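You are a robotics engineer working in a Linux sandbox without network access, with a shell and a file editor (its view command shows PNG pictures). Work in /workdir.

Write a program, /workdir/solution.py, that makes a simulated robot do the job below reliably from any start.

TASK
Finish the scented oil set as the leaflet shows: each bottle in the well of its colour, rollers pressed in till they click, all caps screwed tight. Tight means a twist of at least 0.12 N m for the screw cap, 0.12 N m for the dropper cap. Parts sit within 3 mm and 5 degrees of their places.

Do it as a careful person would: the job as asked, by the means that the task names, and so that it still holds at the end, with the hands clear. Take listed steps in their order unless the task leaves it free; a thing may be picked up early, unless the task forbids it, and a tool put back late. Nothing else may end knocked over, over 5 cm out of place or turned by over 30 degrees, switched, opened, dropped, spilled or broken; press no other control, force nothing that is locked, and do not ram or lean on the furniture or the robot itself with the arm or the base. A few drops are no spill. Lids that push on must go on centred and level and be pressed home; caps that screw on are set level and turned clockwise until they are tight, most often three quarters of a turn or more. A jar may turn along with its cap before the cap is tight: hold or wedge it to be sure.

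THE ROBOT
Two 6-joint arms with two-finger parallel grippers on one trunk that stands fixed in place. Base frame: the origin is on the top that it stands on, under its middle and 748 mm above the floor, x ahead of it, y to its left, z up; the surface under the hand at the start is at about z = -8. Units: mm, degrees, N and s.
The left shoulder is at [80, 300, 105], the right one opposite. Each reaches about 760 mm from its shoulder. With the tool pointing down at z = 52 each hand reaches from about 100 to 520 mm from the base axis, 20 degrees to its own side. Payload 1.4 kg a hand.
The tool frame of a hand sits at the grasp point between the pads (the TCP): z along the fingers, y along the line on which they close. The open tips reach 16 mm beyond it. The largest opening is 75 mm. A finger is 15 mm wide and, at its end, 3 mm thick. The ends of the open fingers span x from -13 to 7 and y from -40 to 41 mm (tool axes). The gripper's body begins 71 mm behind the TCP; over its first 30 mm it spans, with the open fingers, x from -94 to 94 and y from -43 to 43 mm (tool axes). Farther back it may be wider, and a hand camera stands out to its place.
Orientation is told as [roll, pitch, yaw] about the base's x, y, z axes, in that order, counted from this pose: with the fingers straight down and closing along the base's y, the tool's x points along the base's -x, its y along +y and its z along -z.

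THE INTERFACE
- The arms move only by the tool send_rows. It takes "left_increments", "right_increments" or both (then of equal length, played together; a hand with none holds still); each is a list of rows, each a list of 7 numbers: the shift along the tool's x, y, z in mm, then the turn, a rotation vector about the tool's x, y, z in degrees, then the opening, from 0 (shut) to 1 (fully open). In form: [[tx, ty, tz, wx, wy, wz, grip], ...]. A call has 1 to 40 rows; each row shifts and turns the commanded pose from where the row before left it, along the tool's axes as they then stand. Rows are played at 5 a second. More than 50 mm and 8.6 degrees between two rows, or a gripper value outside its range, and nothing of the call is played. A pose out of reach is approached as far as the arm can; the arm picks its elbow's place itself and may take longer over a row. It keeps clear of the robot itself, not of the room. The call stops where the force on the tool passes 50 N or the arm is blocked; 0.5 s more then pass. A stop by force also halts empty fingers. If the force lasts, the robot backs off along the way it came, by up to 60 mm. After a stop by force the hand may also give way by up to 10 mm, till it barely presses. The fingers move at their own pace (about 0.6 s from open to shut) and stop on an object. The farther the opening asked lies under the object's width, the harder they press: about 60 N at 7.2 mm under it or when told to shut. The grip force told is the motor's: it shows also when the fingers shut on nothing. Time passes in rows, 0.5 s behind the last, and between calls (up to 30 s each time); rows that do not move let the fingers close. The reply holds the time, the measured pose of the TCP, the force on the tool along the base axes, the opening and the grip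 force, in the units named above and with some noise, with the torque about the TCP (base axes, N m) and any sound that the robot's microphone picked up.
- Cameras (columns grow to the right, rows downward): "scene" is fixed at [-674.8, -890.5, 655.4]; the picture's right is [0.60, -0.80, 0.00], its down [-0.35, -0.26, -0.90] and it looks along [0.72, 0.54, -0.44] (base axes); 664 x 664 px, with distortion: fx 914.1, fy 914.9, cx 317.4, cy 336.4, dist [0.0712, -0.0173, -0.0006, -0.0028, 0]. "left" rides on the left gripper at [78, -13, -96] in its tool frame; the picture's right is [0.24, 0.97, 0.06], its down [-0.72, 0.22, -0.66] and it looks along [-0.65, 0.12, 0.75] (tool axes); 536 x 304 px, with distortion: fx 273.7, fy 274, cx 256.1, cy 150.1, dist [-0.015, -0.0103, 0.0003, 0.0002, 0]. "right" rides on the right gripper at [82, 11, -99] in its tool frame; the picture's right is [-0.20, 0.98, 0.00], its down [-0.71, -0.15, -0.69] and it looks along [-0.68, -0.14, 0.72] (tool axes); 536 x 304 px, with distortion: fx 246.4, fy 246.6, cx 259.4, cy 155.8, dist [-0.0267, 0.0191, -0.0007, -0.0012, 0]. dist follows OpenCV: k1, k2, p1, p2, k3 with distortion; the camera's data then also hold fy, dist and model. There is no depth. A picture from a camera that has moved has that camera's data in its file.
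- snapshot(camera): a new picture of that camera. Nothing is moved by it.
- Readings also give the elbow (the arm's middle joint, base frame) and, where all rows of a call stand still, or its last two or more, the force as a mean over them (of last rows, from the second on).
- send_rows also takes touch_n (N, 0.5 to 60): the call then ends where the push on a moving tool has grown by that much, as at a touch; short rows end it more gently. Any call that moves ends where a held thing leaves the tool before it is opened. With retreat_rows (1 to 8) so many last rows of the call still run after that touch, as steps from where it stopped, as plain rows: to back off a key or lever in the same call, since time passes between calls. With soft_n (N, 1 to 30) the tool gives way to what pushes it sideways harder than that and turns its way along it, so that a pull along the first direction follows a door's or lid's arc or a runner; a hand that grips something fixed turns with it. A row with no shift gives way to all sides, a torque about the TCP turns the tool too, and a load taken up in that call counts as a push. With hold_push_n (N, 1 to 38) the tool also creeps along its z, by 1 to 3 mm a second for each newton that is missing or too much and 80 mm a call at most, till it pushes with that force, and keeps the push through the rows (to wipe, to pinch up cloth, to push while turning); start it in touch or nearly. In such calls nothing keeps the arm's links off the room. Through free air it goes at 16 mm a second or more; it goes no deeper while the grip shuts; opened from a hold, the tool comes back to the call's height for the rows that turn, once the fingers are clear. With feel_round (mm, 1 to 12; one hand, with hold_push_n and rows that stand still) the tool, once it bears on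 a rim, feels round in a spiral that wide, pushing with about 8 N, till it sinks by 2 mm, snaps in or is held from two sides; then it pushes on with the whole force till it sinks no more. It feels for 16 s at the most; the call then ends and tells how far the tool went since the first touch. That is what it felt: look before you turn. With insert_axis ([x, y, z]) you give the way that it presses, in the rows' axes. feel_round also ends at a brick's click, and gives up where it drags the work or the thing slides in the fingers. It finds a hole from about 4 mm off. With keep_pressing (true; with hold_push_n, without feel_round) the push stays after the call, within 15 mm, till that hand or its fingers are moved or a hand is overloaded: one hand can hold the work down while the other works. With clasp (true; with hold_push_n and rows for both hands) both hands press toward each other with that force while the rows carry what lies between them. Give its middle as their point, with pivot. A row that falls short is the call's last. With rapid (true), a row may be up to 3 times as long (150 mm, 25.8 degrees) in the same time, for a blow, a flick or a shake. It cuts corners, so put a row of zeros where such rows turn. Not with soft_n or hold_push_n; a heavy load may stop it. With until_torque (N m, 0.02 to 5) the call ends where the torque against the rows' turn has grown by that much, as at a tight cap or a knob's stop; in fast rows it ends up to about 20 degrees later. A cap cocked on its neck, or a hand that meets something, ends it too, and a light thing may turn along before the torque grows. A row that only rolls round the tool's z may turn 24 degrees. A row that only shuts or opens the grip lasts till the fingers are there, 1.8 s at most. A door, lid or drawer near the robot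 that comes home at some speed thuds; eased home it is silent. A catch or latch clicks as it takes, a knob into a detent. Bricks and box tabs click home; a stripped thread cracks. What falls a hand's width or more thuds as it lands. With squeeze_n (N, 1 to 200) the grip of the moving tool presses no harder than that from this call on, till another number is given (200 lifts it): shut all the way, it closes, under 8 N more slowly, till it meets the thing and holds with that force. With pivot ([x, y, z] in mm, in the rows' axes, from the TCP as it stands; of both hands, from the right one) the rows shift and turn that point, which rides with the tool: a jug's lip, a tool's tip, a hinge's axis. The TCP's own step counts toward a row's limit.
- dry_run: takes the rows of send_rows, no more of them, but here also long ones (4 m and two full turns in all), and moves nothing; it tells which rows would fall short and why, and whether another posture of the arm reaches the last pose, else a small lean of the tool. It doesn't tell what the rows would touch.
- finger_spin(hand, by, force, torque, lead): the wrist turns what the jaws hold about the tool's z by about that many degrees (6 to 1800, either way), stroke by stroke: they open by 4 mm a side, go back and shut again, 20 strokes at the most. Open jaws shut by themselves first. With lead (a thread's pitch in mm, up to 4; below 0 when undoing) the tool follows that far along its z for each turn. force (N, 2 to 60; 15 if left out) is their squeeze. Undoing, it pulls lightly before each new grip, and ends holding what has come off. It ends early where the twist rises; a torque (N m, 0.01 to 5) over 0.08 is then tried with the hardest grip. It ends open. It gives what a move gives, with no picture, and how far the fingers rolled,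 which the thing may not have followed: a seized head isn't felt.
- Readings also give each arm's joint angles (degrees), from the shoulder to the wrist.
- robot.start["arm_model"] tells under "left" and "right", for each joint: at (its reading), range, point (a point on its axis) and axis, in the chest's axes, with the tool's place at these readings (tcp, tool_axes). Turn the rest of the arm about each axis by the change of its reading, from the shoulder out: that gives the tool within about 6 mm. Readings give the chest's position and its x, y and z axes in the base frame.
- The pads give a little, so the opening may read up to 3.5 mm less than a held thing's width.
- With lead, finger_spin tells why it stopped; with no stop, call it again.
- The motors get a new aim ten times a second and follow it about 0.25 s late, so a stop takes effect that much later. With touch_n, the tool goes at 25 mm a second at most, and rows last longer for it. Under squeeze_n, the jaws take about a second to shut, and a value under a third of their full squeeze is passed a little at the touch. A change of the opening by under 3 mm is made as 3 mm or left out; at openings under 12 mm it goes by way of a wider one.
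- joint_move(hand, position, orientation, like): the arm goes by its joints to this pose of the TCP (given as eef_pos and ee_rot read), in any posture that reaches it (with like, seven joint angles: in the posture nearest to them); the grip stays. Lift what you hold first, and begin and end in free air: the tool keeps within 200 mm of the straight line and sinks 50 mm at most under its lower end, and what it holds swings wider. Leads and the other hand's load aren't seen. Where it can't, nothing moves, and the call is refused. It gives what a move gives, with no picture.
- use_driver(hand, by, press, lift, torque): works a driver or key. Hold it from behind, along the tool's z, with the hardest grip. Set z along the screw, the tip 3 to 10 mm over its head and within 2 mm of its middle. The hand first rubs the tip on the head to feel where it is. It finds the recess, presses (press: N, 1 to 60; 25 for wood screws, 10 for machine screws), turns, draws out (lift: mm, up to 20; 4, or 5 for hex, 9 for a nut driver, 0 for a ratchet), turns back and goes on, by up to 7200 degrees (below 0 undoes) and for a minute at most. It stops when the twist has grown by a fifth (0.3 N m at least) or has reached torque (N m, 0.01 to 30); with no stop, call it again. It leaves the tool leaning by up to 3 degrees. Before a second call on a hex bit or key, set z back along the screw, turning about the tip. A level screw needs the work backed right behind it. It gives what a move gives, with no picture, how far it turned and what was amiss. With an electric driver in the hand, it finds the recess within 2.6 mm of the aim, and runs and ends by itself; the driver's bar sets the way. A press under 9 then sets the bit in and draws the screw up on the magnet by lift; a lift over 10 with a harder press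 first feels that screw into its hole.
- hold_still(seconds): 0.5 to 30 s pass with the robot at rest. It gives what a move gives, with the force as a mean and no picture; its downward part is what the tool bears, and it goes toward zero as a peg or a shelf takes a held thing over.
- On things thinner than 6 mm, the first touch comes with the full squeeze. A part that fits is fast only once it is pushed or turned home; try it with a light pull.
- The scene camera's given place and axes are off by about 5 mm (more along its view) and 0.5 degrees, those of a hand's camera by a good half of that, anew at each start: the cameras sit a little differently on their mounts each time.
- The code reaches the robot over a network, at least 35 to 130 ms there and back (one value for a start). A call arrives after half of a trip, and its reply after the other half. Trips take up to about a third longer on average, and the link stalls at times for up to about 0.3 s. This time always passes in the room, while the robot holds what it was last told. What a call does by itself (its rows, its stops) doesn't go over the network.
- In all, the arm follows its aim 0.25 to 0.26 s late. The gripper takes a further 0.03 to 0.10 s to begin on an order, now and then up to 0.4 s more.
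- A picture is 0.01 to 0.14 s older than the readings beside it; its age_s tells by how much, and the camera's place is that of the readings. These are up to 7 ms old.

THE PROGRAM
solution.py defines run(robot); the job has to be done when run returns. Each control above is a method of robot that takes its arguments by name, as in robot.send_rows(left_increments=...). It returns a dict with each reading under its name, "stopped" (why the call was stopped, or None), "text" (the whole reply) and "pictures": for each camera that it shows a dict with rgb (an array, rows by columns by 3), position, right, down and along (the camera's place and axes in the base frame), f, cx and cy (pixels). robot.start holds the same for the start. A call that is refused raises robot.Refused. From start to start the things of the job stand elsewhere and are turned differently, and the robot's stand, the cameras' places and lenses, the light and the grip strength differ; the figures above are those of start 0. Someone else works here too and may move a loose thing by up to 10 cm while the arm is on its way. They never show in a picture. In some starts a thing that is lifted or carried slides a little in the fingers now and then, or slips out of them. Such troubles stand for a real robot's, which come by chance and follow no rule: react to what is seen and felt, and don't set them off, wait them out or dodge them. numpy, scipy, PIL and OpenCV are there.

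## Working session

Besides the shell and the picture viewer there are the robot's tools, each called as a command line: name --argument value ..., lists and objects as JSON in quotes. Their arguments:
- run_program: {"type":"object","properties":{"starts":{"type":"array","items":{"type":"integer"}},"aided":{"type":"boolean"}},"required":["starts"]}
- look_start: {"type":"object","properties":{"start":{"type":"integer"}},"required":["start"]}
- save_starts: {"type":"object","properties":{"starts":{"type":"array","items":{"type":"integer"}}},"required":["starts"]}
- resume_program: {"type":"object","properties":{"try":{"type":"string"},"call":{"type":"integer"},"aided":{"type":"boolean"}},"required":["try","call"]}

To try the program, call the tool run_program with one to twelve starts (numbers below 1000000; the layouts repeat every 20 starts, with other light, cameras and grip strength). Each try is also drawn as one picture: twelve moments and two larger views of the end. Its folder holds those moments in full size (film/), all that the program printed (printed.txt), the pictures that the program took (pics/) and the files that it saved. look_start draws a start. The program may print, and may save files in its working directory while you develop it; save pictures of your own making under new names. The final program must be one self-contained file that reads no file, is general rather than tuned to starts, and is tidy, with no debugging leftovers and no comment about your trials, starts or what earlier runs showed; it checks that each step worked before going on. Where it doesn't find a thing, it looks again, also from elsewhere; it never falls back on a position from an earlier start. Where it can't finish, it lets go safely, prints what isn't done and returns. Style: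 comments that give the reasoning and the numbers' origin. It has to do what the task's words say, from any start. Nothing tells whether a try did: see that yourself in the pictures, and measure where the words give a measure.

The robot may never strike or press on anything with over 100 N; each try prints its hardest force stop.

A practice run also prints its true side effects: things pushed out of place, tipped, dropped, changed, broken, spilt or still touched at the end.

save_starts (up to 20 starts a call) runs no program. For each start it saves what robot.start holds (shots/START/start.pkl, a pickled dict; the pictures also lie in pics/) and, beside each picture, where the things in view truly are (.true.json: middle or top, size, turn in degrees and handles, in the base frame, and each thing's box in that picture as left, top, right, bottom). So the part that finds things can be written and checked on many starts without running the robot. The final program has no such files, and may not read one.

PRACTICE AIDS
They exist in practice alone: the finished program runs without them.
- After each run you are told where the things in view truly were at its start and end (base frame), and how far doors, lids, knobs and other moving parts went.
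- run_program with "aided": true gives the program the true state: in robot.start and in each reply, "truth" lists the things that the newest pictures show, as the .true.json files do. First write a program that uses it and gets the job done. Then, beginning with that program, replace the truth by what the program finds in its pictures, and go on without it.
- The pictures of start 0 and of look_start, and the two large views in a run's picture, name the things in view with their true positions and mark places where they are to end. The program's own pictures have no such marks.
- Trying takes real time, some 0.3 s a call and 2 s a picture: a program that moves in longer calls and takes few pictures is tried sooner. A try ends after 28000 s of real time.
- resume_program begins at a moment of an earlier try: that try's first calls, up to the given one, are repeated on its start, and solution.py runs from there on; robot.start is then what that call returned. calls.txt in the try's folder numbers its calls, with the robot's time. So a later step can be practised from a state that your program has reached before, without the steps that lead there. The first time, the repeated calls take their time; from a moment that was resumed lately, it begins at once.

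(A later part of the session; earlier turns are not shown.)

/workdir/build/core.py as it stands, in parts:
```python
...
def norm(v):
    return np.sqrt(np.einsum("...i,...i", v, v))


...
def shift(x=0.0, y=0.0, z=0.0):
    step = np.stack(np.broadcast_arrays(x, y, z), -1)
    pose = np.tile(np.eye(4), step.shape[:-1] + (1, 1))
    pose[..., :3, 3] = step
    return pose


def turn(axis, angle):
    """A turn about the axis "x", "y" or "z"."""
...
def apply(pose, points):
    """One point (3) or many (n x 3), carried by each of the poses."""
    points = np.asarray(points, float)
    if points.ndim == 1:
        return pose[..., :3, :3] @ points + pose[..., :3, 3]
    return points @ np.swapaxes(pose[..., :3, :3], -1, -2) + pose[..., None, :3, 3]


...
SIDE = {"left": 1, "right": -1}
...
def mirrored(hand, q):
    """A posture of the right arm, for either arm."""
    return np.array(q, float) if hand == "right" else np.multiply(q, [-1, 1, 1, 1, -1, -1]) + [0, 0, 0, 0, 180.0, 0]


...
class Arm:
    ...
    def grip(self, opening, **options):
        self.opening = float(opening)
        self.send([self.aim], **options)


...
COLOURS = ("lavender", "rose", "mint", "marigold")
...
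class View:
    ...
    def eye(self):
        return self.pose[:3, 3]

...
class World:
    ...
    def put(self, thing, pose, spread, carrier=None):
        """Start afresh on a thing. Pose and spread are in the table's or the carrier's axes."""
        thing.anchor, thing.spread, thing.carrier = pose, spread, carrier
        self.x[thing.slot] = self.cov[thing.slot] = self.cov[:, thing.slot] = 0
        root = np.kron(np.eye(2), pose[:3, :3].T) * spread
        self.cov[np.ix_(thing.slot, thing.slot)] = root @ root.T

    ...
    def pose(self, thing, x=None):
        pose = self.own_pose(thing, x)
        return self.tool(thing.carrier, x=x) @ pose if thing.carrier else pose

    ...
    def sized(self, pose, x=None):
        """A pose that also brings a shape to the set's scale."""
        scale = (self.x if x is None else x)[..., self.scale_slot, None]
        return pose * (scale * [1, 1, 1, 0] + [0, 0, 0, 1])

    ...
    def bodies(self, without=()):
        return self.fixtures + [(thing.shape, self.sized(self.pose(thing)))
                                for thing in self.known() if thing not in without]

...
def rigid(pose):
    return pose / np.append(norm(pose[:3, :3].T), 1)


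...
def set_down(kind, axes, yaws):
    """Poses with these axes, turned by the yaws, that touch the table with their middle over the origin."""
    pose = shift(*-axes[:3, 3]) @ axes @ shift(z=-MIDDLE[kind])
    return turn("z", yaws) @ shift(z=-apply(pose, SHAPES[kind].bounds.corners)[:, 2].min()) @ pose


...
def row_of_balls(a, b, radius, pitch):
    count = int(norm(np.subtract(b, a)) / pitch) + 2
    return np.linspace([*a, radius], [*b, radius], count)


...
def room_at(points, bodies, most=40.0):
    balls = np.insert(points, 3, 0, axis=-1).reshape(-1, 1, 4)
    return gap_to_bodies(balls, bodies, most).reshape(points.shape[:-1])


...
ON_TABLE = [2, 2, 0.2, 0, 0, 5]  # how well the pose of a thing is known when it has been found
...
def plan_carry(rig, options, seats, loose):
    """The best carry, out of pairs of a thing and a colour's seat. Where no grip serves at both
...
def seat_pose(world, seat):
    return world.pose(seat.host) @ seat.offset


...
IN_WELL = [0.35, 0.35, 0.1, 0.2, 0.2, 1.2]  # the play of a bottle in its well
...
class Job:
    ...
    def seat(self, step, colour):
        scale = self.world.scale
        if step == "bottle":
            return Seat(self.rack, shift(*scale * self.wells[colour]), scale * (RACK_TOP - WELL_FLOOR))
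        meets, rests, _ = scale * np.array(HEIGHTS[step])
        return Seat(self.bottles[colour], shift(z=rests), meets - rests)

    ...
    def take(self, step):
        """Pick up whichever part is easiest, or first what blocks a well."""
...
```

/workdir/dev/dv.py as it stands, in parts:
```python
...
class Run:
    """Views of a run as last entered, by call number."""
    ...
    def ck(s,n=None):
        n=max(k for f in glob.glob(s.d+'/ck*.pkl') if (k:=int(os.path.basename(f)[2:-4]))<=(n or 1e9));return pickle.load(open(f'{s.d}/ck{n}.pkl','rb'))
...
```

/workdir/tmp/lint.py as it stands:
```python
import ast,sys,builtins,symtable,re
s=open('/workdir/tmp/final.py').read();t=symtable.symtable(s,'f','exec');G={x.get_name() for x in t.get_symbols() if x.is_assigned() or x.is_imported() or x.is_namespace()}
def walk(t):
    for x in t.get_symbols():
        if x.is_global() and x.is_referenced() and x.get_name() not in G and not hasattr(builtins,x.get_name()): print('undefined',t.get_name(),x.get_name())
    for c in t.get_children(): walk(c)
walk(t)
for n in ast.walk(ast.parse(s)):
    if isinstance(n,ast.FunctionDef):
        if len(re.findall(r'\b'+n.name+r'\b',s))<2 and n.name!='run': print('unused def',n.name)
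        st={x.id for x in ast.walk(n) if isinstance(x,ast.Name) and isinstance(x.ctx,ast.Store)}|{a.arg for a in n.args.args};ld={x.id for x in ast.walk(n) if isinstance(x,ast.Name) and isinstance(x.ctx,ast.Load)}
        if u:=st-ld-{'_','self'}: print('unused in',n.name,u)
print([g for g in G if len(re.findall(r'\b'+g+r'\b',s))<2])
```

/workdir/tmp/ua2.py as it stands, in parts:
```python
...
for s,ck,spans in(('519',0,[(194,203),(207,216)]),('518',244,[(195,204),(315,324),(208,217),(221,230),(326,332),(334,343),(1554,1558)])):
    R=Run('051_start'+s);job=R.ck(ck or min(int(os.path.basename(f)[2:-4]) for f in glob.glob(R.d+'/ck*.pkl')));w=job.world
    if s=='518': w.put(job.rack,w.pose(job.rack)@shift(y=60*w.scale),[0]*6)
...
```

```bash
cd /workdir && cat tmp/dg.py; cat src/h_plan.py
```

```text
import sys;sys.path[:0]=['/workdir/build','/workdir/dev']
from go import *
core.log=lambda *a:print(*a)
R=Run('051_start518');job=R.ck(244);rig,w=job.rig,job.world
print([(t.kind,w.middle(t).round(),round(heading(w.pose(t)[:3,0]))) for t in w.known() if t.kind in('rack','holder')],[s.solids[0].corners.round().tolist() for s,p in w.fixtures[3:]])
w.put(job.rack,w.pose(job.rack)@shift(y=60*w.scale),[0]*6)
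job.wells={c:np.array([WELL_X,y,WELL_FLOOR]) for c,(y,_) in zip(COLOURS,WELLS)}
for c in COLOURS: w.put(job.bottles[c],seat_pose(w,job.seat('bottle',c)),IN_WELL)
for k in('roller','cap'):
    for t,c in zip([t for t in job.loose if t.kind==k],COLOURS): w.put(t,seat_pose(w,job.seat(k,c)),IN_WELL)
for h in SIDE: rig.arms[h].q=mirrored(h,[-40,-25,110,70,90,0])
d=[t for t in job.loose if t.kind=='dropper'][0];print(w.pose(d).round(2))
H=holds_on(rig,d);print(len(H),sorted(round(h.merit,1) for h in H.values())[::-1][:10])
plan_carry(rig,[(d,'marigold')],{'marigold':job.seat('dropper','marigold')},[d])
# ----------------------------------------------------------------------------------------
# Choosing grips. The small parts lie on their sides and have to end upright. The hand
# takes them leaning one way and sets them down leaning the other way.
# ----------------------------------------------------------------------------------------
# held: the thing's pose in the tool's axes. A grip that isn't firm only serves to get it into the open.
Grip = collections.namedtuple("Grip", "held width opening liking firm")
Hold = collections.namedtuple("Hold", "merit hand grip spin")  # spin: about the thing's axis
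Carry = collections.namedtuple("Carry", "merit take give thing colour spare")
GOOD_ENOUGH = 7.5  # the merit of a carry with some mm of room and some degrees for the joints
# Where a thing is gripped: height on its axis, how much lower the tips reach when they
# come from above, how far past the axis when they come from the side, and the radius there.
# The first place is the best; the others are for things that are hard to get at.
GRIP_PLACES = {"roller": [(3.9, 2.7, 5.2, ROLLER_RADIUS), (3.9, 1, 2.5, ROLLER_RADIUS), (-6, -1.5, 4, PLUG_RADIUS)],
               "cap": [(19, 7, 8, CAP_RADIUS), (26, 3, 3, CAP_RADIUS), (5, 3, 3, CAP_RADIUS)],
               "dropper": [(9, 4.5, 8.5, COLLAR_RADIUS), (9, 2, 3, COLLAR_RADIUS), (36, 4, 6, BULB_RADIUS)],
               **dict.fromkeys(COLOURS, [(46, 8, 8, SMALL_BOTTLE.half), (52, 5, 4, SMALL_BOTTLE.half),
                                         (65, 4, 4, NECK_RADIUS + 1)]),
               "marigold": [(49, 8, 10, BIG_BOTTLE.half), (55, 5, 4, BIG_BOTTLE.half), (69, 4, 4, NECK_RADIUS + 1)]}
RISE = 50  # mm that the hand comes straight down, and goes straight up again
LEANS = [0, 15, 30, 40, 46, 52, 58, 63, 68, 73, 90, 105, 120, 135, 180]


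def side_grip(kind, scale, lean, slack, place=0):
    """The pads on opposite sides, with the thing's top leaning toward the camera."""
    height, lower, bite, radius = np.multiply(GRIP_PLACES[kind][place], scale)
    sine, cosine = np.sin(lean * RAD), np.cos(lean * RAD)
    past = (bite - TIP_HALF) * sine + TIP_HALF * (1 - abs(cosine)) * np.sign(sine)
    if kind == "roller" and 46 < lean < 80 and not place:  # else the slanted edges would bear on the neck
        height += 11 * np.tan((lean - 46) * RAD)
    held = shift(*TIP_MIDDLE) @ turn("y", 180 - lean) @ shift(past, 0, lower * cosine - height)
    liking = slack / 4 - abs(lean) / 40 * (kind in COLOURS) - 1.5 * place
    return Grip(held, 2 * radius, 2 * radius + slack, liking, place <= (kind in COLOURS))


def cross_grip(kind, scale, yaw, lean):
    """The pads on the two ends, or askew across the thing, for one that lies against a wall."""
    _, _, bite, radius = np.multiply(GRIP_PLACES[kind][0], scale)
    corners = scale * SHAPES[kind].bounds.corners
    if kind == "dropper":  # by its collar, where that stands out over the bulb
        corners, bite = scale * SHAPES[kind].solids[0].corners, -radius / 2
    held = turn("z", yaw) @ turn("x", 90) @ shift(z=-scale * MIDDLE[kind])
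    across = apply(held, corners)[:, 1]
    centred = shift(1, np.ptp(across) / 2 - across.max(), lean / 12 - bite)
    held = shift(*TIP_MIDDLE) @ turn("y", -lean) @ centred @ held
    return Grip(held, np.ptp(across), np.ptp(across) + 7, -1.0 * (yaw % 180 > 0), False)


def all_grips(kind, scale):
    leans = sorted({sign * lean for lean in LEANS for sign in (1, -1)})[1:]
    grips = [side_grip(kind, scale, lean, slack) for lean in leans for slack in (11, 5)]
    grips += [side_grip(kind, scale, lean, 7, place) for lean in range(-160, 181, 20) for place in (1, 2)]
    if kind not in COLOURS:
        grips += [cross_grip(kind, scale, end + yaw, lean) for end in (0, 180) for lean in (0, 20, 35)
                  for yaw in ((0,) if kind == "dropper" else (0, -25, 25, -50, 50))]
    return {(hand, index): grip for hand in SIDE for index, grip in enumerate(grips)}


def from_above_table(rig, hand, grip, tools):
    """Which poses of the tool have the jaws about level and the whole hand over the table.
    A grip that is only planned needs room to turn out 3 degrees otherwise."""
    own = rig.hand_balls(hand, grip.opening)
    margins = 0.3 + own[:, 3] + 3 * RAD * np.maximum(-own[:, 2], 0) * (not rig.load(hand))
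    over = (apply(tools, own[:, :3])[..., 2] > margins).all(1)
    return over & (np.abs(tools[:, 2, 1]) < 0.4) & (tools[:, 2, 2] < -0.15)


def holds(rig, thing, pose, grips, rise=RISE):
    """For each hand's grips, the best way to hold a thing at a pose and to lift it from there.
    The merit counts room for the hand and for the joints, jaws that close level, and the view."""
    world, best, aim = rig.world, {}, apply(pose, GRIP_PLACES[thing.kind][0][0] * Z)
    spins = QUARTERS if thing.kind in COLOURS else turn("z", np.arange(0, 360, 10))
    bodies, heights = world.bodies([thing]), shift(z=[0, 10, rise / 2, rise])[:, None]
    for (hand, index), grip in grips.items():
        tools = pose @ spins @ inv(grip.held)
        if not (usable := from_above_table(rig, hand, grip, tools)).any():
            continue
        tools = heights @ tools
        q = world.joints(hand, tools)
        room = np.minimum(joint_room(q[:2]).min(0), joint_room(q[2:]).min(0) + 8)
        if not (usable := usable & (room > 1)).any():
            continue
        tools, q = tools[:, usable], q[:, usable]
        gaps = rig.clearance(hand, q.reshape(-1, 6), grip.opening, [thing], table=-4).reshape(4, -1).min(0)
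        if gaps.max() <= 0.8:
            continue
        # The other camera tells most if it can look along the line on which the jaws close.
        facing = np.abs(tools[0, :, :3, 1] @ unit(shoulder(OTHER[hand]) - pose[:3, 3])) * (pose[2, 2] > 0.9)
        blind = hidden(aim, (tools[2] @ world.mount(hand))[:, :3, 3], bodies)
        tried = sum(np.exp(-(norm(q[1] - mishap) / 35) ** 2) for mishap in thing.mishaps[hand])
        merits = (2 * np.log(np.clip(gaps, 0.8, 9)) - 99 * (gaps <= 0.8)
                  + np.minimum(room[usable], 16) / 8 - np.abs(q[0, :, 4] - 90) / 90
                  - 8 * np.abs(tools[0, :, 2, 1]) + facing - 2 * blind - 2.5 * tried)
        best[hand, index] = Hold(merits.max() + rig.whim(), hand, grip, spins[usable][merits.argmax()])
    return best


def best_grips(rig, found, pose):
    """The best grips of some holds, of those that also suit a thing that rests like this."""
    ranked = sorted(found.items(), key=lambda item: -item[1].merit - item[1].grip.liking)
    return dict([(key, hold.grip) for key, hold in ranked
                 if from_above_table(rig, hold.hand, hold.grip, pose @ QUARTERS @ inv(hold.grip.held)).any()][:24])


def best_carry(first, second):
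    """The best grip that serves at two poses: its merit and its two holds, or None."""
    pairs = [(min(a.merit, b.merit) + (a.merit + b.merit) / 4 + a.grip.liking, a, b)
             for key, a in first.items() if (b := second.get(key))]
    return max(pairs, key=lambda pair: pair[0], default=None)


def open_rests(world, thing, axes):
    """Sets of poses in which a thing may be put down: upright if its foot is wide, lying, or else
    with these axes, from which it will find its own rest."""
    choices = [np.eye(4)] * (thing.kind not in ("roller", "dropper")) + [turn("y", 90), axes]
    rests = np.array([set_down(thing.kind, choice, np.arange(0, 360, 30)) for choice in choices])
    rests[..., :3, 3] *= world.scale
    return list(rests)


def spare_places(rig, thing, rests, goal, *legs):
    """Poses on open table where a thing can be put down for a new grip, the likeliest first: near
    its goal, and in easy reach for the grips that bring it there and for those that take it on."""
    world = rig.world
    places = np.stack(grid(np.arange(140, 501, 36), np.arange(-576, 577, 36), [0]), 1)
    room = np.minimum(room_at(places + 10 * Z, world.bodies([thing]), 90), on_map(world.table, places) - 50)
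    place, rest = grid(np.nonzero(room > (72 if thing.kind == "dropper" else 42))[0], range(len(rests)))
    poses, places = shift(*places[place].T) @ rests[rest], places[place]
    merits = room[place] / 30 - norm(places - goal[:3, 3]) / 400 - (places[:, 0] < 170)
    merits += rig.random.random(len(poses))
    for grips, weight in zip(legs, (3, 1)):
        best = np.full(len(poses), -40.0)
        for (hand, _), grip in grips.items():
            to_tools = QUARTERS @ inv(grip.held)
            for to_tool in to_tools[from_above_table(rig, hand, grip, shift(z=8) @ rests[0] @ to_tools)]:
                best = np.maximum(best, joint_room(world.joints(hand, poses @ to_tool)))
        merits += np.minimum(best, 16) / 8 + 2 * weight * (best > 2)
    return poses[np.argsort(-merits)[:16]]


def holds_on(rig, thing):
    return holds(rig, thing, rig.world.pose(thing), all_grips(thing.kind, rig.world.scale))


def plans_via_spare(rig, thing, here, there, goal):
    """Carries from the holds here to spare places, judged also by how it goes on from those to
    the holds there, if it is to go on."""
    world, plans = rig.world, []
    tipping = {key: grip for key, grip in all_grips(thing.kind, world.scale).items()
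               if grip.firm and -0.72 < grip.held[2, 2] < -0.5}  # from lying to upright
    *proper, as_it_is = open_rests(world, thing, world.pose(thing))
    for rests in (*proper, as_it_is):
        if plans and rests is as_it_is or not (bring := best_grips(rig, here, rests[0])):
            continue
        fetch = best_grips(rig, there or {}, rests[0]) or tipping
        for pose in spare_places(rig, thing, rests, goal, bring, fetch):
            between = holds(rig, thing, pose, bring | fetch)
            if first := best_carry(here, between):
                second = first if there is None else best_carry(between, there)
                onward = second[0] if second else len(between.keys() & fetch.keys()) / 4 - 20
                plans.append(Carry(min(first[0], onward) - 2, *first[1:], thing, None, pose))
                if plans[-1].merit > GOOD_ENOUGH:
                    return plans
    return plans


def plan_aside(rig, things):
    """A carry that takes the first of these things that can be gripped out of the way, or None."""
    for thing in things:
        if plans := plans_via_spare(rig, thing, holds_on(rig, thing), None, rig.world.pose(thing)):
            return max(plans, key=lambda plan: plan.merit)
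    return None


def plan_carry(rig, options, seats, loose):
    """The best carry, out of pairs of a thing and a colour's seat. Where no grip serves at both
    ends, the thing goes to a spare place; where there is no grip at all, its neighbour does."""
    world, here, there, plans = rig.world, {}, {}, []
    for thing, colour in options:
        if thing not in here:
            here[thing] = holds_on(rig, thing)
        if colour not in there:
            firm = {key: grip for key, grip in all_grips(thing.kind, world.scale).items() if grip.firm}
            there[colour] = holds(rig, thing, seat_pose(world, seats[colour]), firm, seats[colour].entry + 25)
        if direct := best_carry(here[thing], there[colour]):
            plans.append(Carry(*direct, thing, colour, None))
    if not any(plan.merit > GOOD_ENOUGH for plan in plans):
        thing, colour = max(options, key=lambda option: (len(here[option[0]]), len(there[option[1]])))
        plans += plans_via_spare(rig, thing, here[thing], there[colour], seat_pose(world, seats[colour]))
    if not plans:
        distances = {other: min(norm(world.middle(other) - world.middle(stuck)) for stuck in here)
                     for other in loose if other not in here and other.anchor is not None}
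        neighbours = [other for other in sorted(distances, key=distances.get) if distances[other] < 110]
        if aside := plan_aside(rig, neighbours):
            return aside
        for thing in here:  # to be looked for anew: it may have been moved since, or been mistaken
            world.lose(thing)
        raise NoWay(f"no grip on the {options[0][0].kind}")
    best = max(plans, key=lambda plan: plan.merit)
    log("plan", best.thing.kind, world.middle(best.thing).round(), best.merit, best.take.hand, "lean", round(np.arctan2(best[1].grip.held[0, 2], -best[1].grip.held[2, 2]) / RAD), "slack", round(best[1].grip.opening - best[1].grip.width), "w", round(best[1].grip.width), best[1].merit, best[2].merit, len(plans), best.colour or best.spare[:2, 3].round())  # DEV
    return best


def plan_delivery(rig, carry, seats, goal):
    """Where a held thing can go with the grip that it truly has: the best of the seats, or else
    the first spare place that will do. Returns the carry to there."""
    world, thing = rig.world, carry.thing
    grips = {(thing.carrier, 0): carry.take.grip._replace(held=world.own_pose(thing))}
    plans = [carry._replace(give=hold, colour=colour) for colour, seat in seats.items()
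             for hold in holds(rig, thing, seat_pose(world, seat), grips, seat.entry + 25).values()]
    if plans:
        log("deliver", [(plan.colour, round(plan.give.merit)) for plan in plans])  # DEV
        return max(plans, key=lambda plan: plan.give.merit)
    spare = [] if carry.spare is None else [carry.spare]
    spare += [pose for rests in open_rests(world, thing, DOWN @ world.own_pose(thing))
              for pose in spare_places(rig, thing, rests, goal, grips)]
    for drop, pose in itertools.product((0, 3, 8), spare):  # the fingers may stand out beyond it
        for hold in holds(rig, thing, shift(z=drop) @ pose, grips).values():
            log("deliver", drop, pose[:2, 3].round())  # DEV
            return carry._replace(give=hold, colour=None, spare=pose)
    raise NoWay(f"nowhere to put the {thing.kind}")
```

```bash
cd /workdir && nproc && cat > tmp/dg2.py <<'E'
import sys;sys.path[:0]=['/workdir/build','/workdir/dev']
from go import *
core.log=lambda *a:None
R=Run(sys.argv[1]);job=R.ck(min(int(os.path.basename(f)[2:-4]) for f in glob.glob(R.d+'/ck*.pkl')));rig,w=job.rig,job.world
for c in COLOURS: w.put(job.bottles[c],seat_pose(w,job.seat('bottle',c)),IN_WELL)
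for k in('roller','cap'):
    for t,c in zip([t for t in job.loose if t.kind==k],COLOURS): w.put(t,seat_pose(w,job.seat(k,c)),IN_WELL)
for h in SIDE: rig.arms[h].q=mirrored(h,[-40,-25,110,70,90,0])
d=[t for t in job.loose if t.kind=='dropper'][0];rp=w.pose(job.rack);rack=[(job.rack.shape,w.sized(rp))]
own=np.vstack([row_of_balls(*np.outer(np.sort(s.corners[:,2])[[0,-1]],Z),norm(s.corners[:,:2]).max(),3) for s in d.shape.solids])*w.scale
for side,y,yaw in itertools.product((1,-1),(60,-90),(90,-90,70,-110)):
    base=w.sized(np.eye(4))@set_down('dropper',turn('y',97),np.array([yaw]))[0]
    for x in np.arange(120,20,-0.5):
        p=rp@shift(side*x,y,0)@rigid(base)
        pts=apply(w.sized(p),d.shape.solids[0].corners);pts=np.vstack([apply(w.sized(p),s.corners) for s in d.shape.solids])
        if room_at(pts,rack).min()<0.7: break
    if room_at(pts,w.bodies([d,job.rack])).min()<0: continue
    w.put(d,p,ON_TABLE);t=time.time()
    try: c=plan_carry(rig,[(d,'marigold')],{'marigold':job.seat('dropper','marigold')},[d]);r=(round(c.merit,1),c.colour,round(c.take.grip.width),c.take.grip.firm)
    except Setback as e: r=str(e)
    print(sys.argv[1],side,y,yaw,x,r,round(time.time()-t),flush=True)
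E
(timeout 560 python3 tmp/dg2.py 051_start519 > tmp/dg2a.txt 2>&1 &) ; timeout 560 python3 tmp/dg2.py 039_start72 > tmp/dg2b.txt 2>&1; cat tmp/dg2a.txt tmp/dg2b.txt | sed 's/np.float64//g' | cut -c1-150
```

```text
2
051_start519 1 60 90 52.0 ((6.2), None, 19, False) 6
051_start519 1 60 -90 52.0 ((6.0), None, 19, False) 6
051_start519 1 60 70 62.0 ((7.3), 'marigold', 26, True) 8
051_start519 1 60 -110 57.0 ((5.8), None, 19, False) 6
051_start519 1 -90 90 52.0 ((5.0), None, 19, False) 7
051_start519 1 -90 -90 52.0 ((4.9), None, 19, False) 6
051_start519 1 -90 70 55.0 ((4.8), None, 19, False) 8
051_start519 1 -90 -110 57.0 ((6.0), None, 19, False) 6
051_start519 -1 60 90 52.0 ((6.2), None, 19, False) 6
051_start519 -1 60 -90 52.0 ((6.2), None, 19, False) 7
051_start519 -1 60 70 57.0 ((6.2), None, 19, False) 8
051_start519 -1 60 -110 62.0 ((7.8), 'marigold', 26, True) 2
051_start519 -1 -90 90 52.0 ((6.2), None, 19, False) 8
039_start72 1 60 90 52.5 ((6.1), None, 19, False) 6
039_start72 1 60 -90 52.5 ((3.6), None, 19, False) 6
039_start72 1 60 70 62.5 ((6.3), None, 19, False) 7
039_start72 1 60 -110 57.5 ((6.1), None, 19, False) 6
039_start72 1 -90 90 52.5 ((5.7), None, 19, False) 7
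039_start72 1 -90 -90 52.5 ((5.0), None, 19, False) 6
039_start72 1 -90 70 55.0 ((4.7), None, 19, False) 7
039_start72 1 -90 -110 57.5 ((5.1), None, 19, False) 6
039_start72 -1 60 90 52.5 no grip on the dropper 2
039_start72 -1 60 -90 52.5 no grip on the dropper 2
039_start72 -1 60 70 57.5 ((-2.9), None, 26, False) 6
039_start72 -1 60 -110 62.5 ((7.2), 'marigold', 26, True) 9
039_start72 -1 -90 90 52.5 ((4.5), None, 19, False) 6
039_start72 -1 -90 -90 52.5 ((6.1), None, 19, False) 7
039_start72 -1 -90 70 57.5 no grip on the dropper 2
039_start72 -1 -90 -110 62.5 ((8.2), 'marigold', 26, True) 2
```

```bash
cd /workdir && dev/use && cat solution.py | head -40 && cat dev/sm dev/sb
```

```text
import sys;sys.path[:0]=['/workdir/build','/workdir/dev']
from go import *
CK=None
UNTIL=None
def run(robot):
    t=time.time();core.print=lambda *a:core.log('PRINT',*a)
    if CK: r,job=begin(robot,'/workdir/runs/'+CK)
    else: r=begin(robot);job=Job(r)
    job.troubles=(Setback,);ck,lg,S=core.checkpoint,core.log,[]
    def checkpoint(o,l):
        ck(o,l)
        if r.n>2800 or len(S)>12 or UNTIL and UNTIL in l: raise End('cut')
    def log(*a):
        lg(*a)
        if a[0]=='SETBACK': S.append(str(a[1]))
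    core.checkpoint,core.log=checkpoint,log
    try: job.work()
    except (Setback,End) as e: print(e)
    ck(job,'END');print({k:v for k,v in job.todo.items() if v},round(time.time()-t))
#!/usr/bin/env python3
"""sm RUN [from to]: one-line story of a run"""
import sys,re,glob
for d in sorted(glob.glob('/workdir/runs/'+sys.argv[1]+('' if 'start' in sys.argv[1] else '_*'))):
    a,b=(int(x) for x in (sys.argv[2:]+['0','99999'][len(sys.argv)-2:]));o=[];taps=0;last=None
    for l in open(d+'/log.txt'):
        w=re.sub(r'[\[\]]',' ',l).split()
        if not w or not w[0].isdigit() or len(w)<2 or not a<=int(w[0])<=b: continue
        s=None
        if w[1]=='tap': taps+=1
        if w[1]=='plan': s=f"{w[2][:3]}>{w[17][:3] if len(w)==18 else 'spare'} {w[7][0]}{w[9]} m{float(w[6]):.0f}"
        if w[1]=='down' and taps: s=f'taps{taps}';taps=0
        if w[1]=='SETBACK': s='!'+' '.join(x for x in w[2:9] if x not in('the','arm','was','it','for'))+(f' taps{taps}' if taps else '');taps=0
        if w[1]=='measure': s=f'h{float(w[4]):.1f}'
        if s and s!=last: o.append(s if s[0] in 'ht' else w[0]+':'+s)
        last=s or last
    print(d.split('/')[-1],' '.join(o))
#!/usr/bin/env python3
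"""sb RUN: only setbacks, taps, odd heights"""
import sys,subprocess,re
for l in subprocess.run(['/workdir/dev/sm',*sys.argv[1:]],capture_output=True,text=True).stdout.splitlines():
    n,*r=re.split(r' (?=\d+:)',l);print(n,*[x for x in r if '!' in x or re.search(r'taps\d\d|h[2-9]|h1\.[3-9]',x)])
```

run_program --starts '[518,519,500,72,515,516]' --aided true

```text
start 518: the program ran to its end; ended at 2399 s after 1460 calls; force stops 0; side effects: none; picture: runs/052_start518/film.png
truly, at the start (base frame, mm): lavender oil bottle middle [375.0, 255.0, 32.0], turned -158.0 degrees; rose oil bottle middle [437.0, 406.0, 32.0], turned 129.0 degrees; mint oil bottle middle [268.0, 321.0, 32.0], turned 51.0 degrees; marigold oil bottle middle [378.0, 95.0, 34.0], turned 86.0 degrees; roller insert middle [438.0, 180.0, 3.0], turned 102.0 degrees; roller insert middle [375.0, 212.0, 3.0], turned -110.0 degrees; screw cap middle [202.0, -62.0, 7.0], turned -67.0 degrees; roller insert middle [17.0, -139.0, 3.0], turned 49.0 degrees; screw cap middle [190.0, 70.0, 7.0], turned 79.0 degrees; dropper cap middle [382.0, 18.0, 9.0], turned -36.0 degrees; mint jar middle [601.0, -281.0, 69.0], turned -117.0 degrees; leaflet middle [573.0, 123.0, 125.0], turned -98.0 degrees; lavender jar middle [598.0, -420.0, 57.0], turned -106.0 degrees
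truly, at the end (base frame, mm): lavender oil bottle middle [309.0, 248.0, 38.0], turned -101.0 degrees; rose oil bottle middle [299.0, 184.0, 38.0], turned 169.0 degrees; mint oil bottle middle [289.0, 120.0, 38.0], turned 78.0 degrees; marigold oil bottle middle [279.0, 56.0, 40.0], turned 79.0 degrees; screw cap middle [299.0, 184.0, 79.0], turned 79.0 degrees; screw cap middle [309.0, 248.0, 79.0], turned 109.0 degrees; screw cap middle [289.0, 120.0, 79.0], turned 72.0 degrees; dropper cap middle [279.0, 56.0, 65.0], turned 103.0 degrees; lavender jar middle [598.0, -420.0, 57.0], turned -106.0 degrees; mint jar middle [601.0, -281.0, 69.0], turned -117.0 degrees
{} 2032

start 519: the program ran to its end; ended at 2149 s after 1329 calls; force stops 0; side effects: none; picture: runs/052_start519/film.png
truly, at the start (base frame, mm): lavender oil bottle middle [224.0, 239.0, 28.0], turned 138.0 degrees; rose oil bottle middle [239.0, 402.0, 28.0], turned 62.0 degrees; mint oil bottle middle [351.0, 150.0, 28.0], turned -55.0 degrees; marigold oil bottle middle [226.0, 315.0, 30.0], turned 72.0 degrees; roller insert middle [367.0, 72.0, 0.0], turned 35.0 degrees; screw cap middle [296.0, -209.0, 4.0], turned -101.0 degrees; roller insert middle [208.0, -302.0, 0.0], turned -87.0 degrees; screw cap middle [159.0, -58.0, 4.0], turned 54.0 degrees; roller insert middle [296.0, -381.0, 0.0], turned -147.0 degrees; screw cap middle [205.0, -112.0, 4.0], turned -11.0 degrees; dropper cap middle [416.0, 0.0, 5.0], turned -103.0 degrees; leaflet middle [552.0, 199.0, 115.0], turned -68.0 degrees; camomile jar middle [499.0, 584.0, 66.0], turned -104.0 degrees; mint jar middle [747.0, -303.0, 66.0], turned -44.0 degrees; lavender jar middle [768.0, -493.0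, 53.0], turned -72.0 degrees
truly, at the end (base frame, mm): lavender oil bottle middle [267.0, 104.0, 34.0], turned -170.0 degrees; rose oil bottle middle [281.0, 42.0, 34.0], turned 10.0 degrees; mint oil bottle middle [295.0, -20.0, 34.0], turned 11.0 degrees; marigold oil bottle middle [310.0, -82.0, 36.0], turned -79.0 degrees; screw cap middle [281.0, 42.0, 74.0], turned 112.0 degrees; screw cap middle [295.0, -20.0, 74.0], turned 98.0 degrees; screw cap middle [267.0, 104.0, 74.0], turned 169.0 degrees; dropper cap middle [310.0, -82.0, 60.0], turned 88.0 degrees; leaflet middle [552.0, 199.0, 115.0], turned -68.0 degrees
{} 1880

start 500: the program ran to its end; ended at 2290 s after 1423 calls; force stops 0; side effects: none; picture: runs/052_start500/film.png
truly, at the start (base frame, mm): lavender oil bottle middle [445.0, -69.0, 25.0], turned -160.0 degrees; rose oil bottle middle [180.0, -6.0, 25.0], turned -168.0 degrees; mint oil bottle middle [222.0, 9.0, 25.0], turned -88.0 degrees; marigold oil bottle middle [388.0, 117.0, 27.0], turned -35.0 degrees; roller insert middle [193.0, -249.0, -1.0], turned 6.0 degrees; screw cap middle [123.0, -543.0, 3.0], turned 76.0 degrees; roller insert middle [416.0, -208.0, -1.0], turned -83.0 degrees; screw cap middle [310.0, -224.0, 3.0], turned -91.0 degrees; roller insert middle [221.0, -379.0, -1.0], turned -42.0 degrees; screw cap middle [203.0, -532.0, 3.0], turned -143.0 degrees; dropper cap middle [335.0, -338.0, 4.0], turned -168.0 degrees; leaflet middle [561.0, -281.0, 133.0], turned -109.0 degrees; camomile jar middle [712.0, 309.0, 67.0], turned -70.0 degrees; mint jar middle [559.0, -597.0, 67.0], turned -170.0 degrees
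truly, at the end (base frame, mm): mint oil bottle middle [269.0, -137.0, 31.0], turned -107.0 degrees; marigold oil bottle middle [254.0, -194.0, 33.0], turned -106.0 degrees; screw cap middle [283.0, -81.0, 67.0], turned 163.0 degrees; screw cap middle [269.0, -137.0, 67.0], turned -135.0 degrees; dropper cap middle [254.0, -194.0, 55.0], turned -159.0 degrees; lavender jar middle [423.0, -712.0, 62.0], turned -133.0 degrees; leaflet middle [561.0, -281.0, 133.0], turned -109.0 degrees; mint jar middle [559.0, -597.0, 67.0], turned -170.0 degrees
{} 1997

start 72: the program ran to its end; ended at 2855 s after 1708 calls; force stops 0; side effects: none; picture: runs/052_start72/film.png
truly, at the start (base frame, mm): lavender oil bottle middle [429.0, 569.0, 31.0], turned -168.0 degrees; rose oil bottle middle [366.0, 604.0, 31.0], turned -21.0 degrees; mint oil bottle middle [428.0, 250.0, 31.0], turned 161.0 degrees; marigold oil bottle middle [331.0, 443.0, 33.0], turned 168.0 degrees; roller insert middle [80.0, -21.0, 3.0], turned 115.0 degrees; screw cap middle [301.0, 16.0, 7.0], turned 171.0 degrees; screw cap middle [271.0, -174.0, 7.0], turned 36.0 degrees; screw cap middle [383.0, 197.0, 7.0], turned -42.0 degrees; dropper cap middle [286.0, 85.0, 8.0], turned 128.0 degrees; lavender jar middle [638.0, -215.0, 64.0], turned -123.0 degrees; mint jar middle [619.0, -106.0, 65.0], turned -81.0 degrees
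truly, at the end (base frame, mm): lavender oil bottle middle [282.0, 394.0, 38.0], turned 180.0 degrees; rose oil bottle middle [285.0, 330.0, 38.0], turned 3.0 degrees; mint oil bottle middle [288.0, 267.0, 38.0], turned 180.0 degrees; marigold oil bottle middle [291.0, 203.0, 40.0], turned -179.0 degrees; screw cap middle [288.0, 267.0, 77.0], turned 105.0 degrees; screw cap middle [282.0, 394.0, 77.0], turned 57.0 degrees; screw cap middle [285.0, 330.0, 77.0], turned -19.0 degrees; dropper cap middle [291.0, 203.0, 64.0], turned 89.0 degrees; copper helmet middle [282.0, -788.0, 25.0], turned -87.0 degrees; leaflet middle [609.0, 373.0, 131.0], turned -86.0 degrees; copper column middle [397.0, -772.0, 28.0], turned -87.0 degrees
{} 2475

start 515: the program ran to its end; ended at 2123 s after 1309 calls; force stops 0; side effects: none; picture: runs/052_start515/film.png
truly, at the start (base frame, mm): lavender oil bottle middle [149.0, 155.0, 25.0], turned -148.0 degrees; rose oil bottle middle [359.0, 175.0, 25.0], turned -146.0 degrees; mint oil bottle middle [300.0, 163.0, 25.0], turned -120.0 degrees; marigold oil bottle middle [81.0, 138.0, 27.0], turned -155.0 degrees; roller insert middle [230.0, -328.0, 0.0], turned 32.0 degrees; screw cap middle [355.0, -231.0, 4.0], turned -47.0 degrees; roller insert middle [512.0, -325.0, 0.0], turned 58.0 degrees; screw cap middle [382.0, -86.0, 4.0], turned 48.0 degrees; roller insert middle [226.0, -233.0, 0.0], turned 104.0 degrees; screw cap middle [362.0, -350.0, 4.0], turned -134.0 degrees; dropper cap middle [217.0, -122.0, 5.0], turned -49.0 degrees; leaflet middle [587.0, 123.0, 122.0], turned -76.0 degrees; mint jar middle [705.0, -320.0, 72.0], turned -109.0 degrees; camomile jar middle [554.0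, 578.0, 72.0], turned -118.0 degrees; lavender jar middle [751.0, -488.0, 59.0], turned -118.0 degrees
truly, at the end (base frame, mm): lavender oil bottle middle [297.0, 84.0, 31.0], turned -171.0 degrees; rose oil bottle middle [308.0, 29.0, 31.0], turned -172.0 degrees; mint oil bottle middle [319.0, -26.0, 31.0], turned -81.0 degrees; marigold oil bottle middle [330.0, -81.0, 33.0], turned -81.0 degrees; screw cap middle [308.0, 29.0, 66.0], turned -110.0 degrees; screw cap middle [297.0, 84.0, 66.0], turned 47.0 degrees; screw cap middle [319.0, -26.0, 66.0], turned 20.0 degrees; dropper cap middle [330.0, -81.0, 54.0], turned -58.0 degrees
{} 1802

start 516: the program ran to its end; ended at 1913 s after 1243 calls; force stops 0; side effects: none; picture: runs/052_start516/film.png
truly, at the start (base frame, mm): lavender oil bottle middle [444.0, 139.0, 28.0], turned -35.0 degrees; rose oil bottle middle [359.0, 188.0, 28.0], turned 125.0 degrees; mint oil bottle middle [224.0, 187.0, 28.0], turned 140.0 degrees; marigold oil bottle middle [287.0, 456.0, 30.0], turned 176.0 degrees; roller insert middle [184.0, -178.0, 3.0], turned -177.0 degrees; screw cap middle [248.0, 13.0, 7.0], turned 164.0 degrees; roller insert middle [270.0, -130.0, 3.0], turned -95.0 degrees; screw cap middle [482.0, -59.0, 7.0], turned -163.0 degrees; roller insert middle [220.0, -46.0, 3.0], turned 179.0 degrees; screw cap middle [442.0, -14.0, 7.0], turned -83.0 degrees; dropper cap middle [162.0, -258.0, 8.0], turned 58.0 degrees; mint jar middle [675.0, -242.0, 65.0], turned -36.0 degrees; leaflet middle [620.0, 102.0, 129.0], turned -88.0 degrees; lavender jar middle [754.0, -435.0, 64.0], turned -59.0 degrees; camomile jar middle [585.0, 643.0, 65.0], turned -59.0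 degrees
truly, at the end (base frame, mm): mint oil bottle middle [303.0, 81.0, 34.0], turned -177.0 degrees; marigold oil bottle middle [308.0, 24.0, 36.0], turned -177.0 degrees; screw cap middle [292.0, 195.0, 70.0], turned 131.0 degrees; screw cap middle [303.0, 81.0, 70.0], turned 127.0 degrees; dropper cap middle [308.0, 24.0, 57.0], turned 159.0 degrees
{} 1746
```

```bash
cd /workdir && dev/final && cp solution.py tmp/final.py && python3 tmp/lint.py; grep -n -i -E "DEV|start [0-9]|trial|layout|earlier run|measured|seen in" solution.py | head; cp solution.py tmp/solution_053.py; rm -rf tmp/src_053; cp -r src tmp/src_053; dev/sb 052
```

```text
2905 lines, longest 117
unused in table_maps {'total'}
unused in match_shading {'score'}
unused in read_labels {'row'}
[]
12:   what is asked, and each part's height is measured before the next one is taken.
120:STIFFNESS = np.array([80, 80, 80, 10, 10, 10]) * RAD  # N m a degree, measured by pressing
329:# Shapes, measured in close pictures. The set comes in sizes some percent apart, all parts
905:        trials = np.random.default_rng(0).multivariate_normal(self.x, self.cov, 200, "ignore", method="eigh")
906:        return view.pose @ inv(self.camera(view.hand, trials)) @ self.sized(self.pose(thing, trials), trials)
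934:        moves the estimate by more than a limit, in squared standard deviations."""
937:        trials = prior + np.vstack([np.zeros(count), np.diag(step)])
938:        to_camera = inv(self.camera(view.hand, trials))
939:        changes = [to_camera @ place(trials) for _, place, _, _ in targets]
052_start500 680:!roller doesn't go in taps22 h1.2
052_start515 795:!cap isn't where
052_start516
052_start518 470:!right stopped: right hand 485:!right stopped: right hand
052_start519
052_start72 1343:!cap doesn't go in taps22 h0.3 h-5.7
```

```bash
cd /workdir && cat dev/ends; cat tmp/qs.py; dev/ends 052
```

```text
#!/usr/bin/env python3
"""ends RUN [k]: last hand pictures"""
import sys,glob,cv2,numpy as np,re
ims=[];k=int((sys.argv+['1'])[2])
for d in sorted(glob.glob('/workdir/runs/'+sys.argv[1]+'_start*')):
    f=sorted(glob.glob(d+'/pics/*.png')+glob.glob(d+'/pics/*.jpg'),key=lambda f:int(re.findall(r'\d+',f.split('/')[-1])[0]))[-k]
    im=cv2.imread(f);cv2.putText(im,d[-3:]+' '+f.split('/')[-1],(4,16),0,.5,(0,255,255));ims.append(cv2.resize(im,(536,304)))
ims+=[0*ims[0]]*(-len(ims)%3)
cv2.imwrite('/workdir/tmp/a.png',np.vstack([np.hstack(ims[i:i+3]) for i in range(0,len(ims),3)]))
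import sys;sys.path[:0]=['/workdir/build','/workdir/dev']
from dv import *
import re
H=collections.Counter();fin=[]
for d in sorted(glob.glob('/workdir/runs/'+sys.argv[1]+'_start*')):
    try: R=Run(d)
    except Exception: continue
    reps=[r[2] for r in R.R[1:] if isinstance(r[2],dict)]
    h=collections.Counter(re.sub(r'[\d.]+','#',str(r.get('heard')))[:50] for r in reps if r.get('heard'));H+=h
    F=max(norm(r[s+'_force']) for r in reps for s in SIDE if s+'_force' in r)
    S=[l.split() for l in R.log if re.match(r'\d+ +(stroke|measure)',l)]
    e=[(round(float(a[2])+float(a[3])),[x.strip('[]') for x in a[-2:]]) for a,b in zip(S,S[1:]) if a[1]=='stroke' and b[1]=='measure' and b[2] in('cap','dropper') and a[3] not in SIDE]
    print(d[-11:],'Fmax',round(F),e)
print(H)
```

```bash
cd /workdir && grep -n SETBACK runs/052_start518/log.txt | cut -c1-400; awk '$1>=455 && $1<=505' runs/052_start518/log.txt | grep -v "  track\|  finger\|agree" | cut -c1-200 | head -50; dev/sm 052_start518 400 620
```

```text
385:470 SETBACK the right arm was stopped: right hand out of reach, approached as far as the arm can
396:485 SETBACK the right arm was stopped: right hand out of reach, approached as far as the arm can
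455   press 30.0 [ 0.89 -3.07] 90.49 [ 0.8 -0.7 28.1] snap
456   press 30.0 [ 0.69 -3.26] 88.7 [ 0.5 -0.4 29.1] snap
457   press 18.0 [-0.28 -1.26] 88.61 [ 1.4  0.6 21.1] snap
458   press 9.0 [-0.48 -1.11] 92.94 [0.2 1.4 8.9] snap
459   press 0.0 [-0.69 -0.29] 93.83 [0.7 0.9 2.2] snap
462 CHECKPOINT JOB roller real 759 cpu 108
464 plan roller [  15. -141.    8.] 10.03 right lean 63 slack 11 w 16 4.79 5.19 3 rose
469   settle 0 [0.37 0.21 0.43 0.33 0.25 1.17]
470 STOP ["right hand out of reach, approached as far as the arm can: row 3 (row 3: the arm would meet the robot's body; short by 3.0 mm and 0.0 degrees)"]
470 PRINT Setback: the right arm was stopped: right hand out of reach, approached as far as the arm can
470 SETBACK the right arm was stopped: right hand out of reach, approached as far as the arm can
476 CHECKPOINT JOB roller real 781 cpu 113
478 confirm roller [  16. -140.    8.] [0.79 0.41 0.97] 152 [-1.  0. -0.] -133
480 confirm roller [  16. -140.    8.] [0.59 0.33 0.97] 137 [ 0. -5. -0.] -93
482 confirm roller [  16. -140.    8.] [0.68 0.31 0.97] 124 [-1.  0. -0.] -130
484 plan roller [  15. -140.    8.] 8.29 right lean 73 slack 11 w 16 3.65 3.91 3 rose
485 STOP ["right hand out of reach, approached as far as the arm can: row 14 (row 14: the arm would meet the robot's body; short by 20.0 mm and 4.0 degrees)"]
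485 PRINT Setback: the right arm was stopped: right hand out of reach, approached as far as the arm can
485 SETBACK the right arm was stopped: right hand out of reach, approached as far as the arm can
488 CHECKPOINT JOB roller real 828 cpu 131
490 confirm roller [  15. -140.    8.] [0.76 0.36 0.97] 153 [ 1. -1. -0.] -127
492 confirm roller [  15. -140.    8.] [0.6  0.34 0.96] 140 [-4. -6. -0.] -114
494 confirm roller [  15. -140.    8.] [0.82 0.41 0.97] 128 [ 0.  0. -0.] -130
496 plan roller [  16. -140.    8.] 5.0 left lean 110 slack 7 w 21 5.16 6.19 19 [360. 430.]
503   settle 2 [ 0.04 -0.25  1.84 -0.13 -0.44 -0.03]
052_start518 h-0.7 464:rol>ros r63 m10 470:!right stopped: right hand 484:rol>ros r73 m8 485:!right stopped: right hand 496:rol>spare l110 m5 538:rol>ros l58 m12 h-0.6 615:rol>spare l-90 m9
```

```bash
cd /workdir && cat src/b_arm.py | sed -n 60,219p
```

```text
def joint_axes(frames):
    """A point on each joint's axis, and the axis."""
    along = (Z, Y, Y, Y, -X, Z)
    axes = np.stack([f[..., :3, :3] @ a for f, a in zip(frames, along)], -2)
    return np.stack([f[..., :3, 3] for f in frames[:5] + frames[4:5]], -2), axes


def levers(hand, q, point):
    """How a point on the tool moves, in mm for each radian of each joint (6 x 3)."""
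    frames = links(hand, q)
    origins, axes = joint_axes(frames)
    return np.cross(axes, apply(frames[-1], point)[..., None, :] - origins)


def weight_torques(hand, q):
    """Roughly what the arm's weight puts on each joint, in N m. Only the pattern counts:
    how far a joint yields to it is estimated from the pictures."""
    frames = links(hand, q)
    origins, axes = joint_axes(frames)
    torques = np.zeros(np.shape(q))
    masses = [(1.47, (0, 0, 132)), (0.98, (122, 0, 54)), (0.47, (55, 0, -60)),
              (0.4, (0, 0, -37)), (0.7, (-44, 0, -86))]
    for link, (kg, centre) in enumerate(masses, 1):
        arm = (apply(frames[link], centre)[..., None, :] - origins) / 1000
        torques[..., :link + 1] += np.sum(axes * np.cross(arm, -9.81 * kg * Z), -1)[..., :link + 1]
    return torques


def read_tool(reply, hand):
    tool = shift(*reply[f"{hand}_eef_pos"])
    tool[:3, :3] = Rotation.from_euler("xyz", reply[f"{hand}_ee_rot"], degrees=True).as_matrix()
    return tool @ DOWN


Posture = collections.namedtuple("Posture", "q way width")


class Slipped(Setback):
    """What a hand held has left it."""


class Arm:
    """Drives one arm by its joint angles, as the motors read them.

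    Each joint sticks until its aim is some tenths of a degree away, which makes several
    millimetres at the fingers. So the aim is kept ahead of each joint: by its friction in
    the direction in which it is to go, and by a droop. Both are learnt from the readings.
    """

    def __init__(self, robot, hand, listener):
        self.robot, self.hand, self.listener = robot, hand, listener
        self.take_reading(robot.start)
        self.aim, self.aim_known = self.q.copy(), False
        self.opening = self.width
        self.way = np.zeros(6)  # +1 or -1: how each joint moved last
        self.droop = self.free_droop = np.zeros(6)  # as it is now, and as it was last in free air
        self.friction = FRICTION.copy()
        self.lead_cov = np.diag([0.3 ** 2] * 6 + [0.04 ** 2] * 6)
        self.sounds, self.at_work = "", False  # at work: with its fingers round a thing
        self.barred = [np.full(6, 999.0)]  # postures at which the robot has stopped the arm short of its body
        self.report()

    def report(self):
        self.listener(self.hand, Posture(self.q, self.way, self.width))

    def take_reading(self, reply):
        self.reply = reply
        self.q = joints_for(self.hand, read_tool(reply, self.hand))
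        if not self.q[2] > JOINT_LOW[2]:  # the tool's pose is the finer reading, but not for a straight elbow
            self.q = mirrored(self.hand, np.delete(reply[f"{self.hand}_joint angles"], 2))
        self.width = reply[f"{self.hand}_grip_width"]
        self.force = np.array(reply[f"{self.hand}_force"])
        self.moment = np.array(reply[f"{self.hand}_moment"])

    def note(self, reply):
        before = self.q
        self.take_reading(reply)
        self.way = np.where(np.abs(self.q - before) > 0.12, np.sign(self.q - before), self.way)
        self.report()
        self.sounds += str(reply.get("heard", ""))

    def jump(self, q):
        """Set the aim outright, in free air. Rows only add to it, each call with some error."""
        tool = links(self.hand, q)[-1] @ DOWN
        angles = Rotation.from_matrix(tool[:3, :3]).as_euler("xyz", degrees=True)
        self.note(self.robot.joint_move(
            hand=self.hand, position=tool[:3, 3].tolist(), orientation=angles.tolist(),
            like=self.reply[f"{self.hand}_joint angles"]))
        self.aim, self.aim_known, self.droop = np.array(q, float), True, np.zeros(6)
        self.lead_cov[:6, :6] += 0.3 ** 2 * np.eye(6)

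    def lose_aim(self):
        """The robot has moved the aim by itself. The droop makes up for that till the next jump."""
        self.aim, self.aim_known = self.q + self.droop, False
        self.lead_cov[:6, :6] += 0.5 ** 2 * np.eye(6)

    def send(self, aims, pace=1.0, **options):
        """Play aims for the joints as rows, cut up to stay under 50 mm and 8.6 degrees."""
        path = [self.aim]
        for aim in np.clip(aims, JOINT_LOW - [0, 20, 4, 0, 4, 0], JOINT_HIGH):
            begin = path[-1]
            tools = links(self.hand, np.linspace(begin, aim, 9))[-1]
            steps = as_six(inv(tools[:-1]) @ tools[1:])
            count = int(8 / pace * max(norm(steps[:, :3]).max() / 42, norm(steps[:, 3:]).max() / 7.8)) + 1
            path += list(np.linspace(begin, aim, count + 1)[1:])
        tools = links(self.hand, np.array(path))[-1]
        rows = [[*step, min(self.opening / 75, 1.0)]
                for step in as_six(inv(tools[:-1]) @ tools[1:]).tolist()]
        for first in range(0, len(rows), 40):
            chunk = rows[first:first + 40]
            self.note(self.robot.send_rows(**{f"{self.hand}_increments": chunk}, **options))
            self.aim = path[first + len(chunk)]
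            reason = self.reply["stopped"] or next((key for key in self.reply if "out of reach" in key), None)
            if reason:
                log("STOP", [l for l in self.reply["text"].splitlines() if "reach" in l or "stop" in l])  # DEV
                self.lose_aim()
                self.barred += [self.q] * ("robot's body" in self.reply["text"])
                trouble = Slipped if "left the tool" in reason else Setback if self.reply["stopped"] else NoWay
                raise trouble(f"the {self.hand} arm was stopped: {reason}")

    def lead_for(self, force, point, q=None):
        """The lead that makes a point of the tool press with a force."""
        return levers(self.hand, self.q if q is None else q, point) @ force / 1000 / STIFFNESS

    def follow(self, path, push=0.0, contact=np.zeros(6), **options):
        """Go through a list of joint angles. The aim of a joint that is to stay goes to the
        middle of its dead band. `push` is a further lead, to press on something. `contact` is
        the lag that a touch may cause, which isn't learnt as droop; with None, nothing is."""
        start, last, way, aims = self.q, self.q, np.zeros(6), []
        for q in path:
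            going = np.abs(q - last) > 0.015
            way = np.where(going, np.sign(q - last), way)
            last = np.where(going, q, last)
            aims.append(q + self.droop + way * self.friction)
        self.send(np.add(aims, push), **options)
        gone = self.q - start
        self.lead_cov[:6, :6] += (0.035 ** 2 + 0.2 ** 2 * min(np.abs(gone).max() / 20, 2)) * np.eye(6)
        if norm(self.force) > 1.7 * FREE_FORCE:
            self.droop = self.free_droop
            raise Setback(f"the {self.hand} hand has met something")
        if contact is not None and norm(self.force) < FREE_FORCE:
            way = np.where((way == 0) & (np.abs(gone) > 0.2), np.sign(gone), way)
            self.learn_leads(way, 0.1 ** 2 * np.eye(6) + np.outer(contact, contact) + np.diag(100 * (way == 0)))

    def learn_leads(self, way, noise):
        """A Kalman filter's update, from how far the joints have stayed behind their aims."""
        slopes = np.hstack([np.eye(6), np.diag(way)])
        gain = self.lead_cov @ slopes.T @ inv(slopes @ self.lead_cov @ slopes.T + noise)
        change = gain @ (self.aim - self.q - self.droop - way * self.friction)
        self.droop = np.clip(self.droop + change[:6], -6, 6)
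        self.friction = np.clip(self.friction + change[6:], 0.3 * FRICTION, 1.5 * FRICTION)
        self.lead_cov -= gain @ slopes @ self.lead_cov

    def grip(self, opening, **options):
        self.opening = float(opening)
        self.send([self.aim], **options)
```

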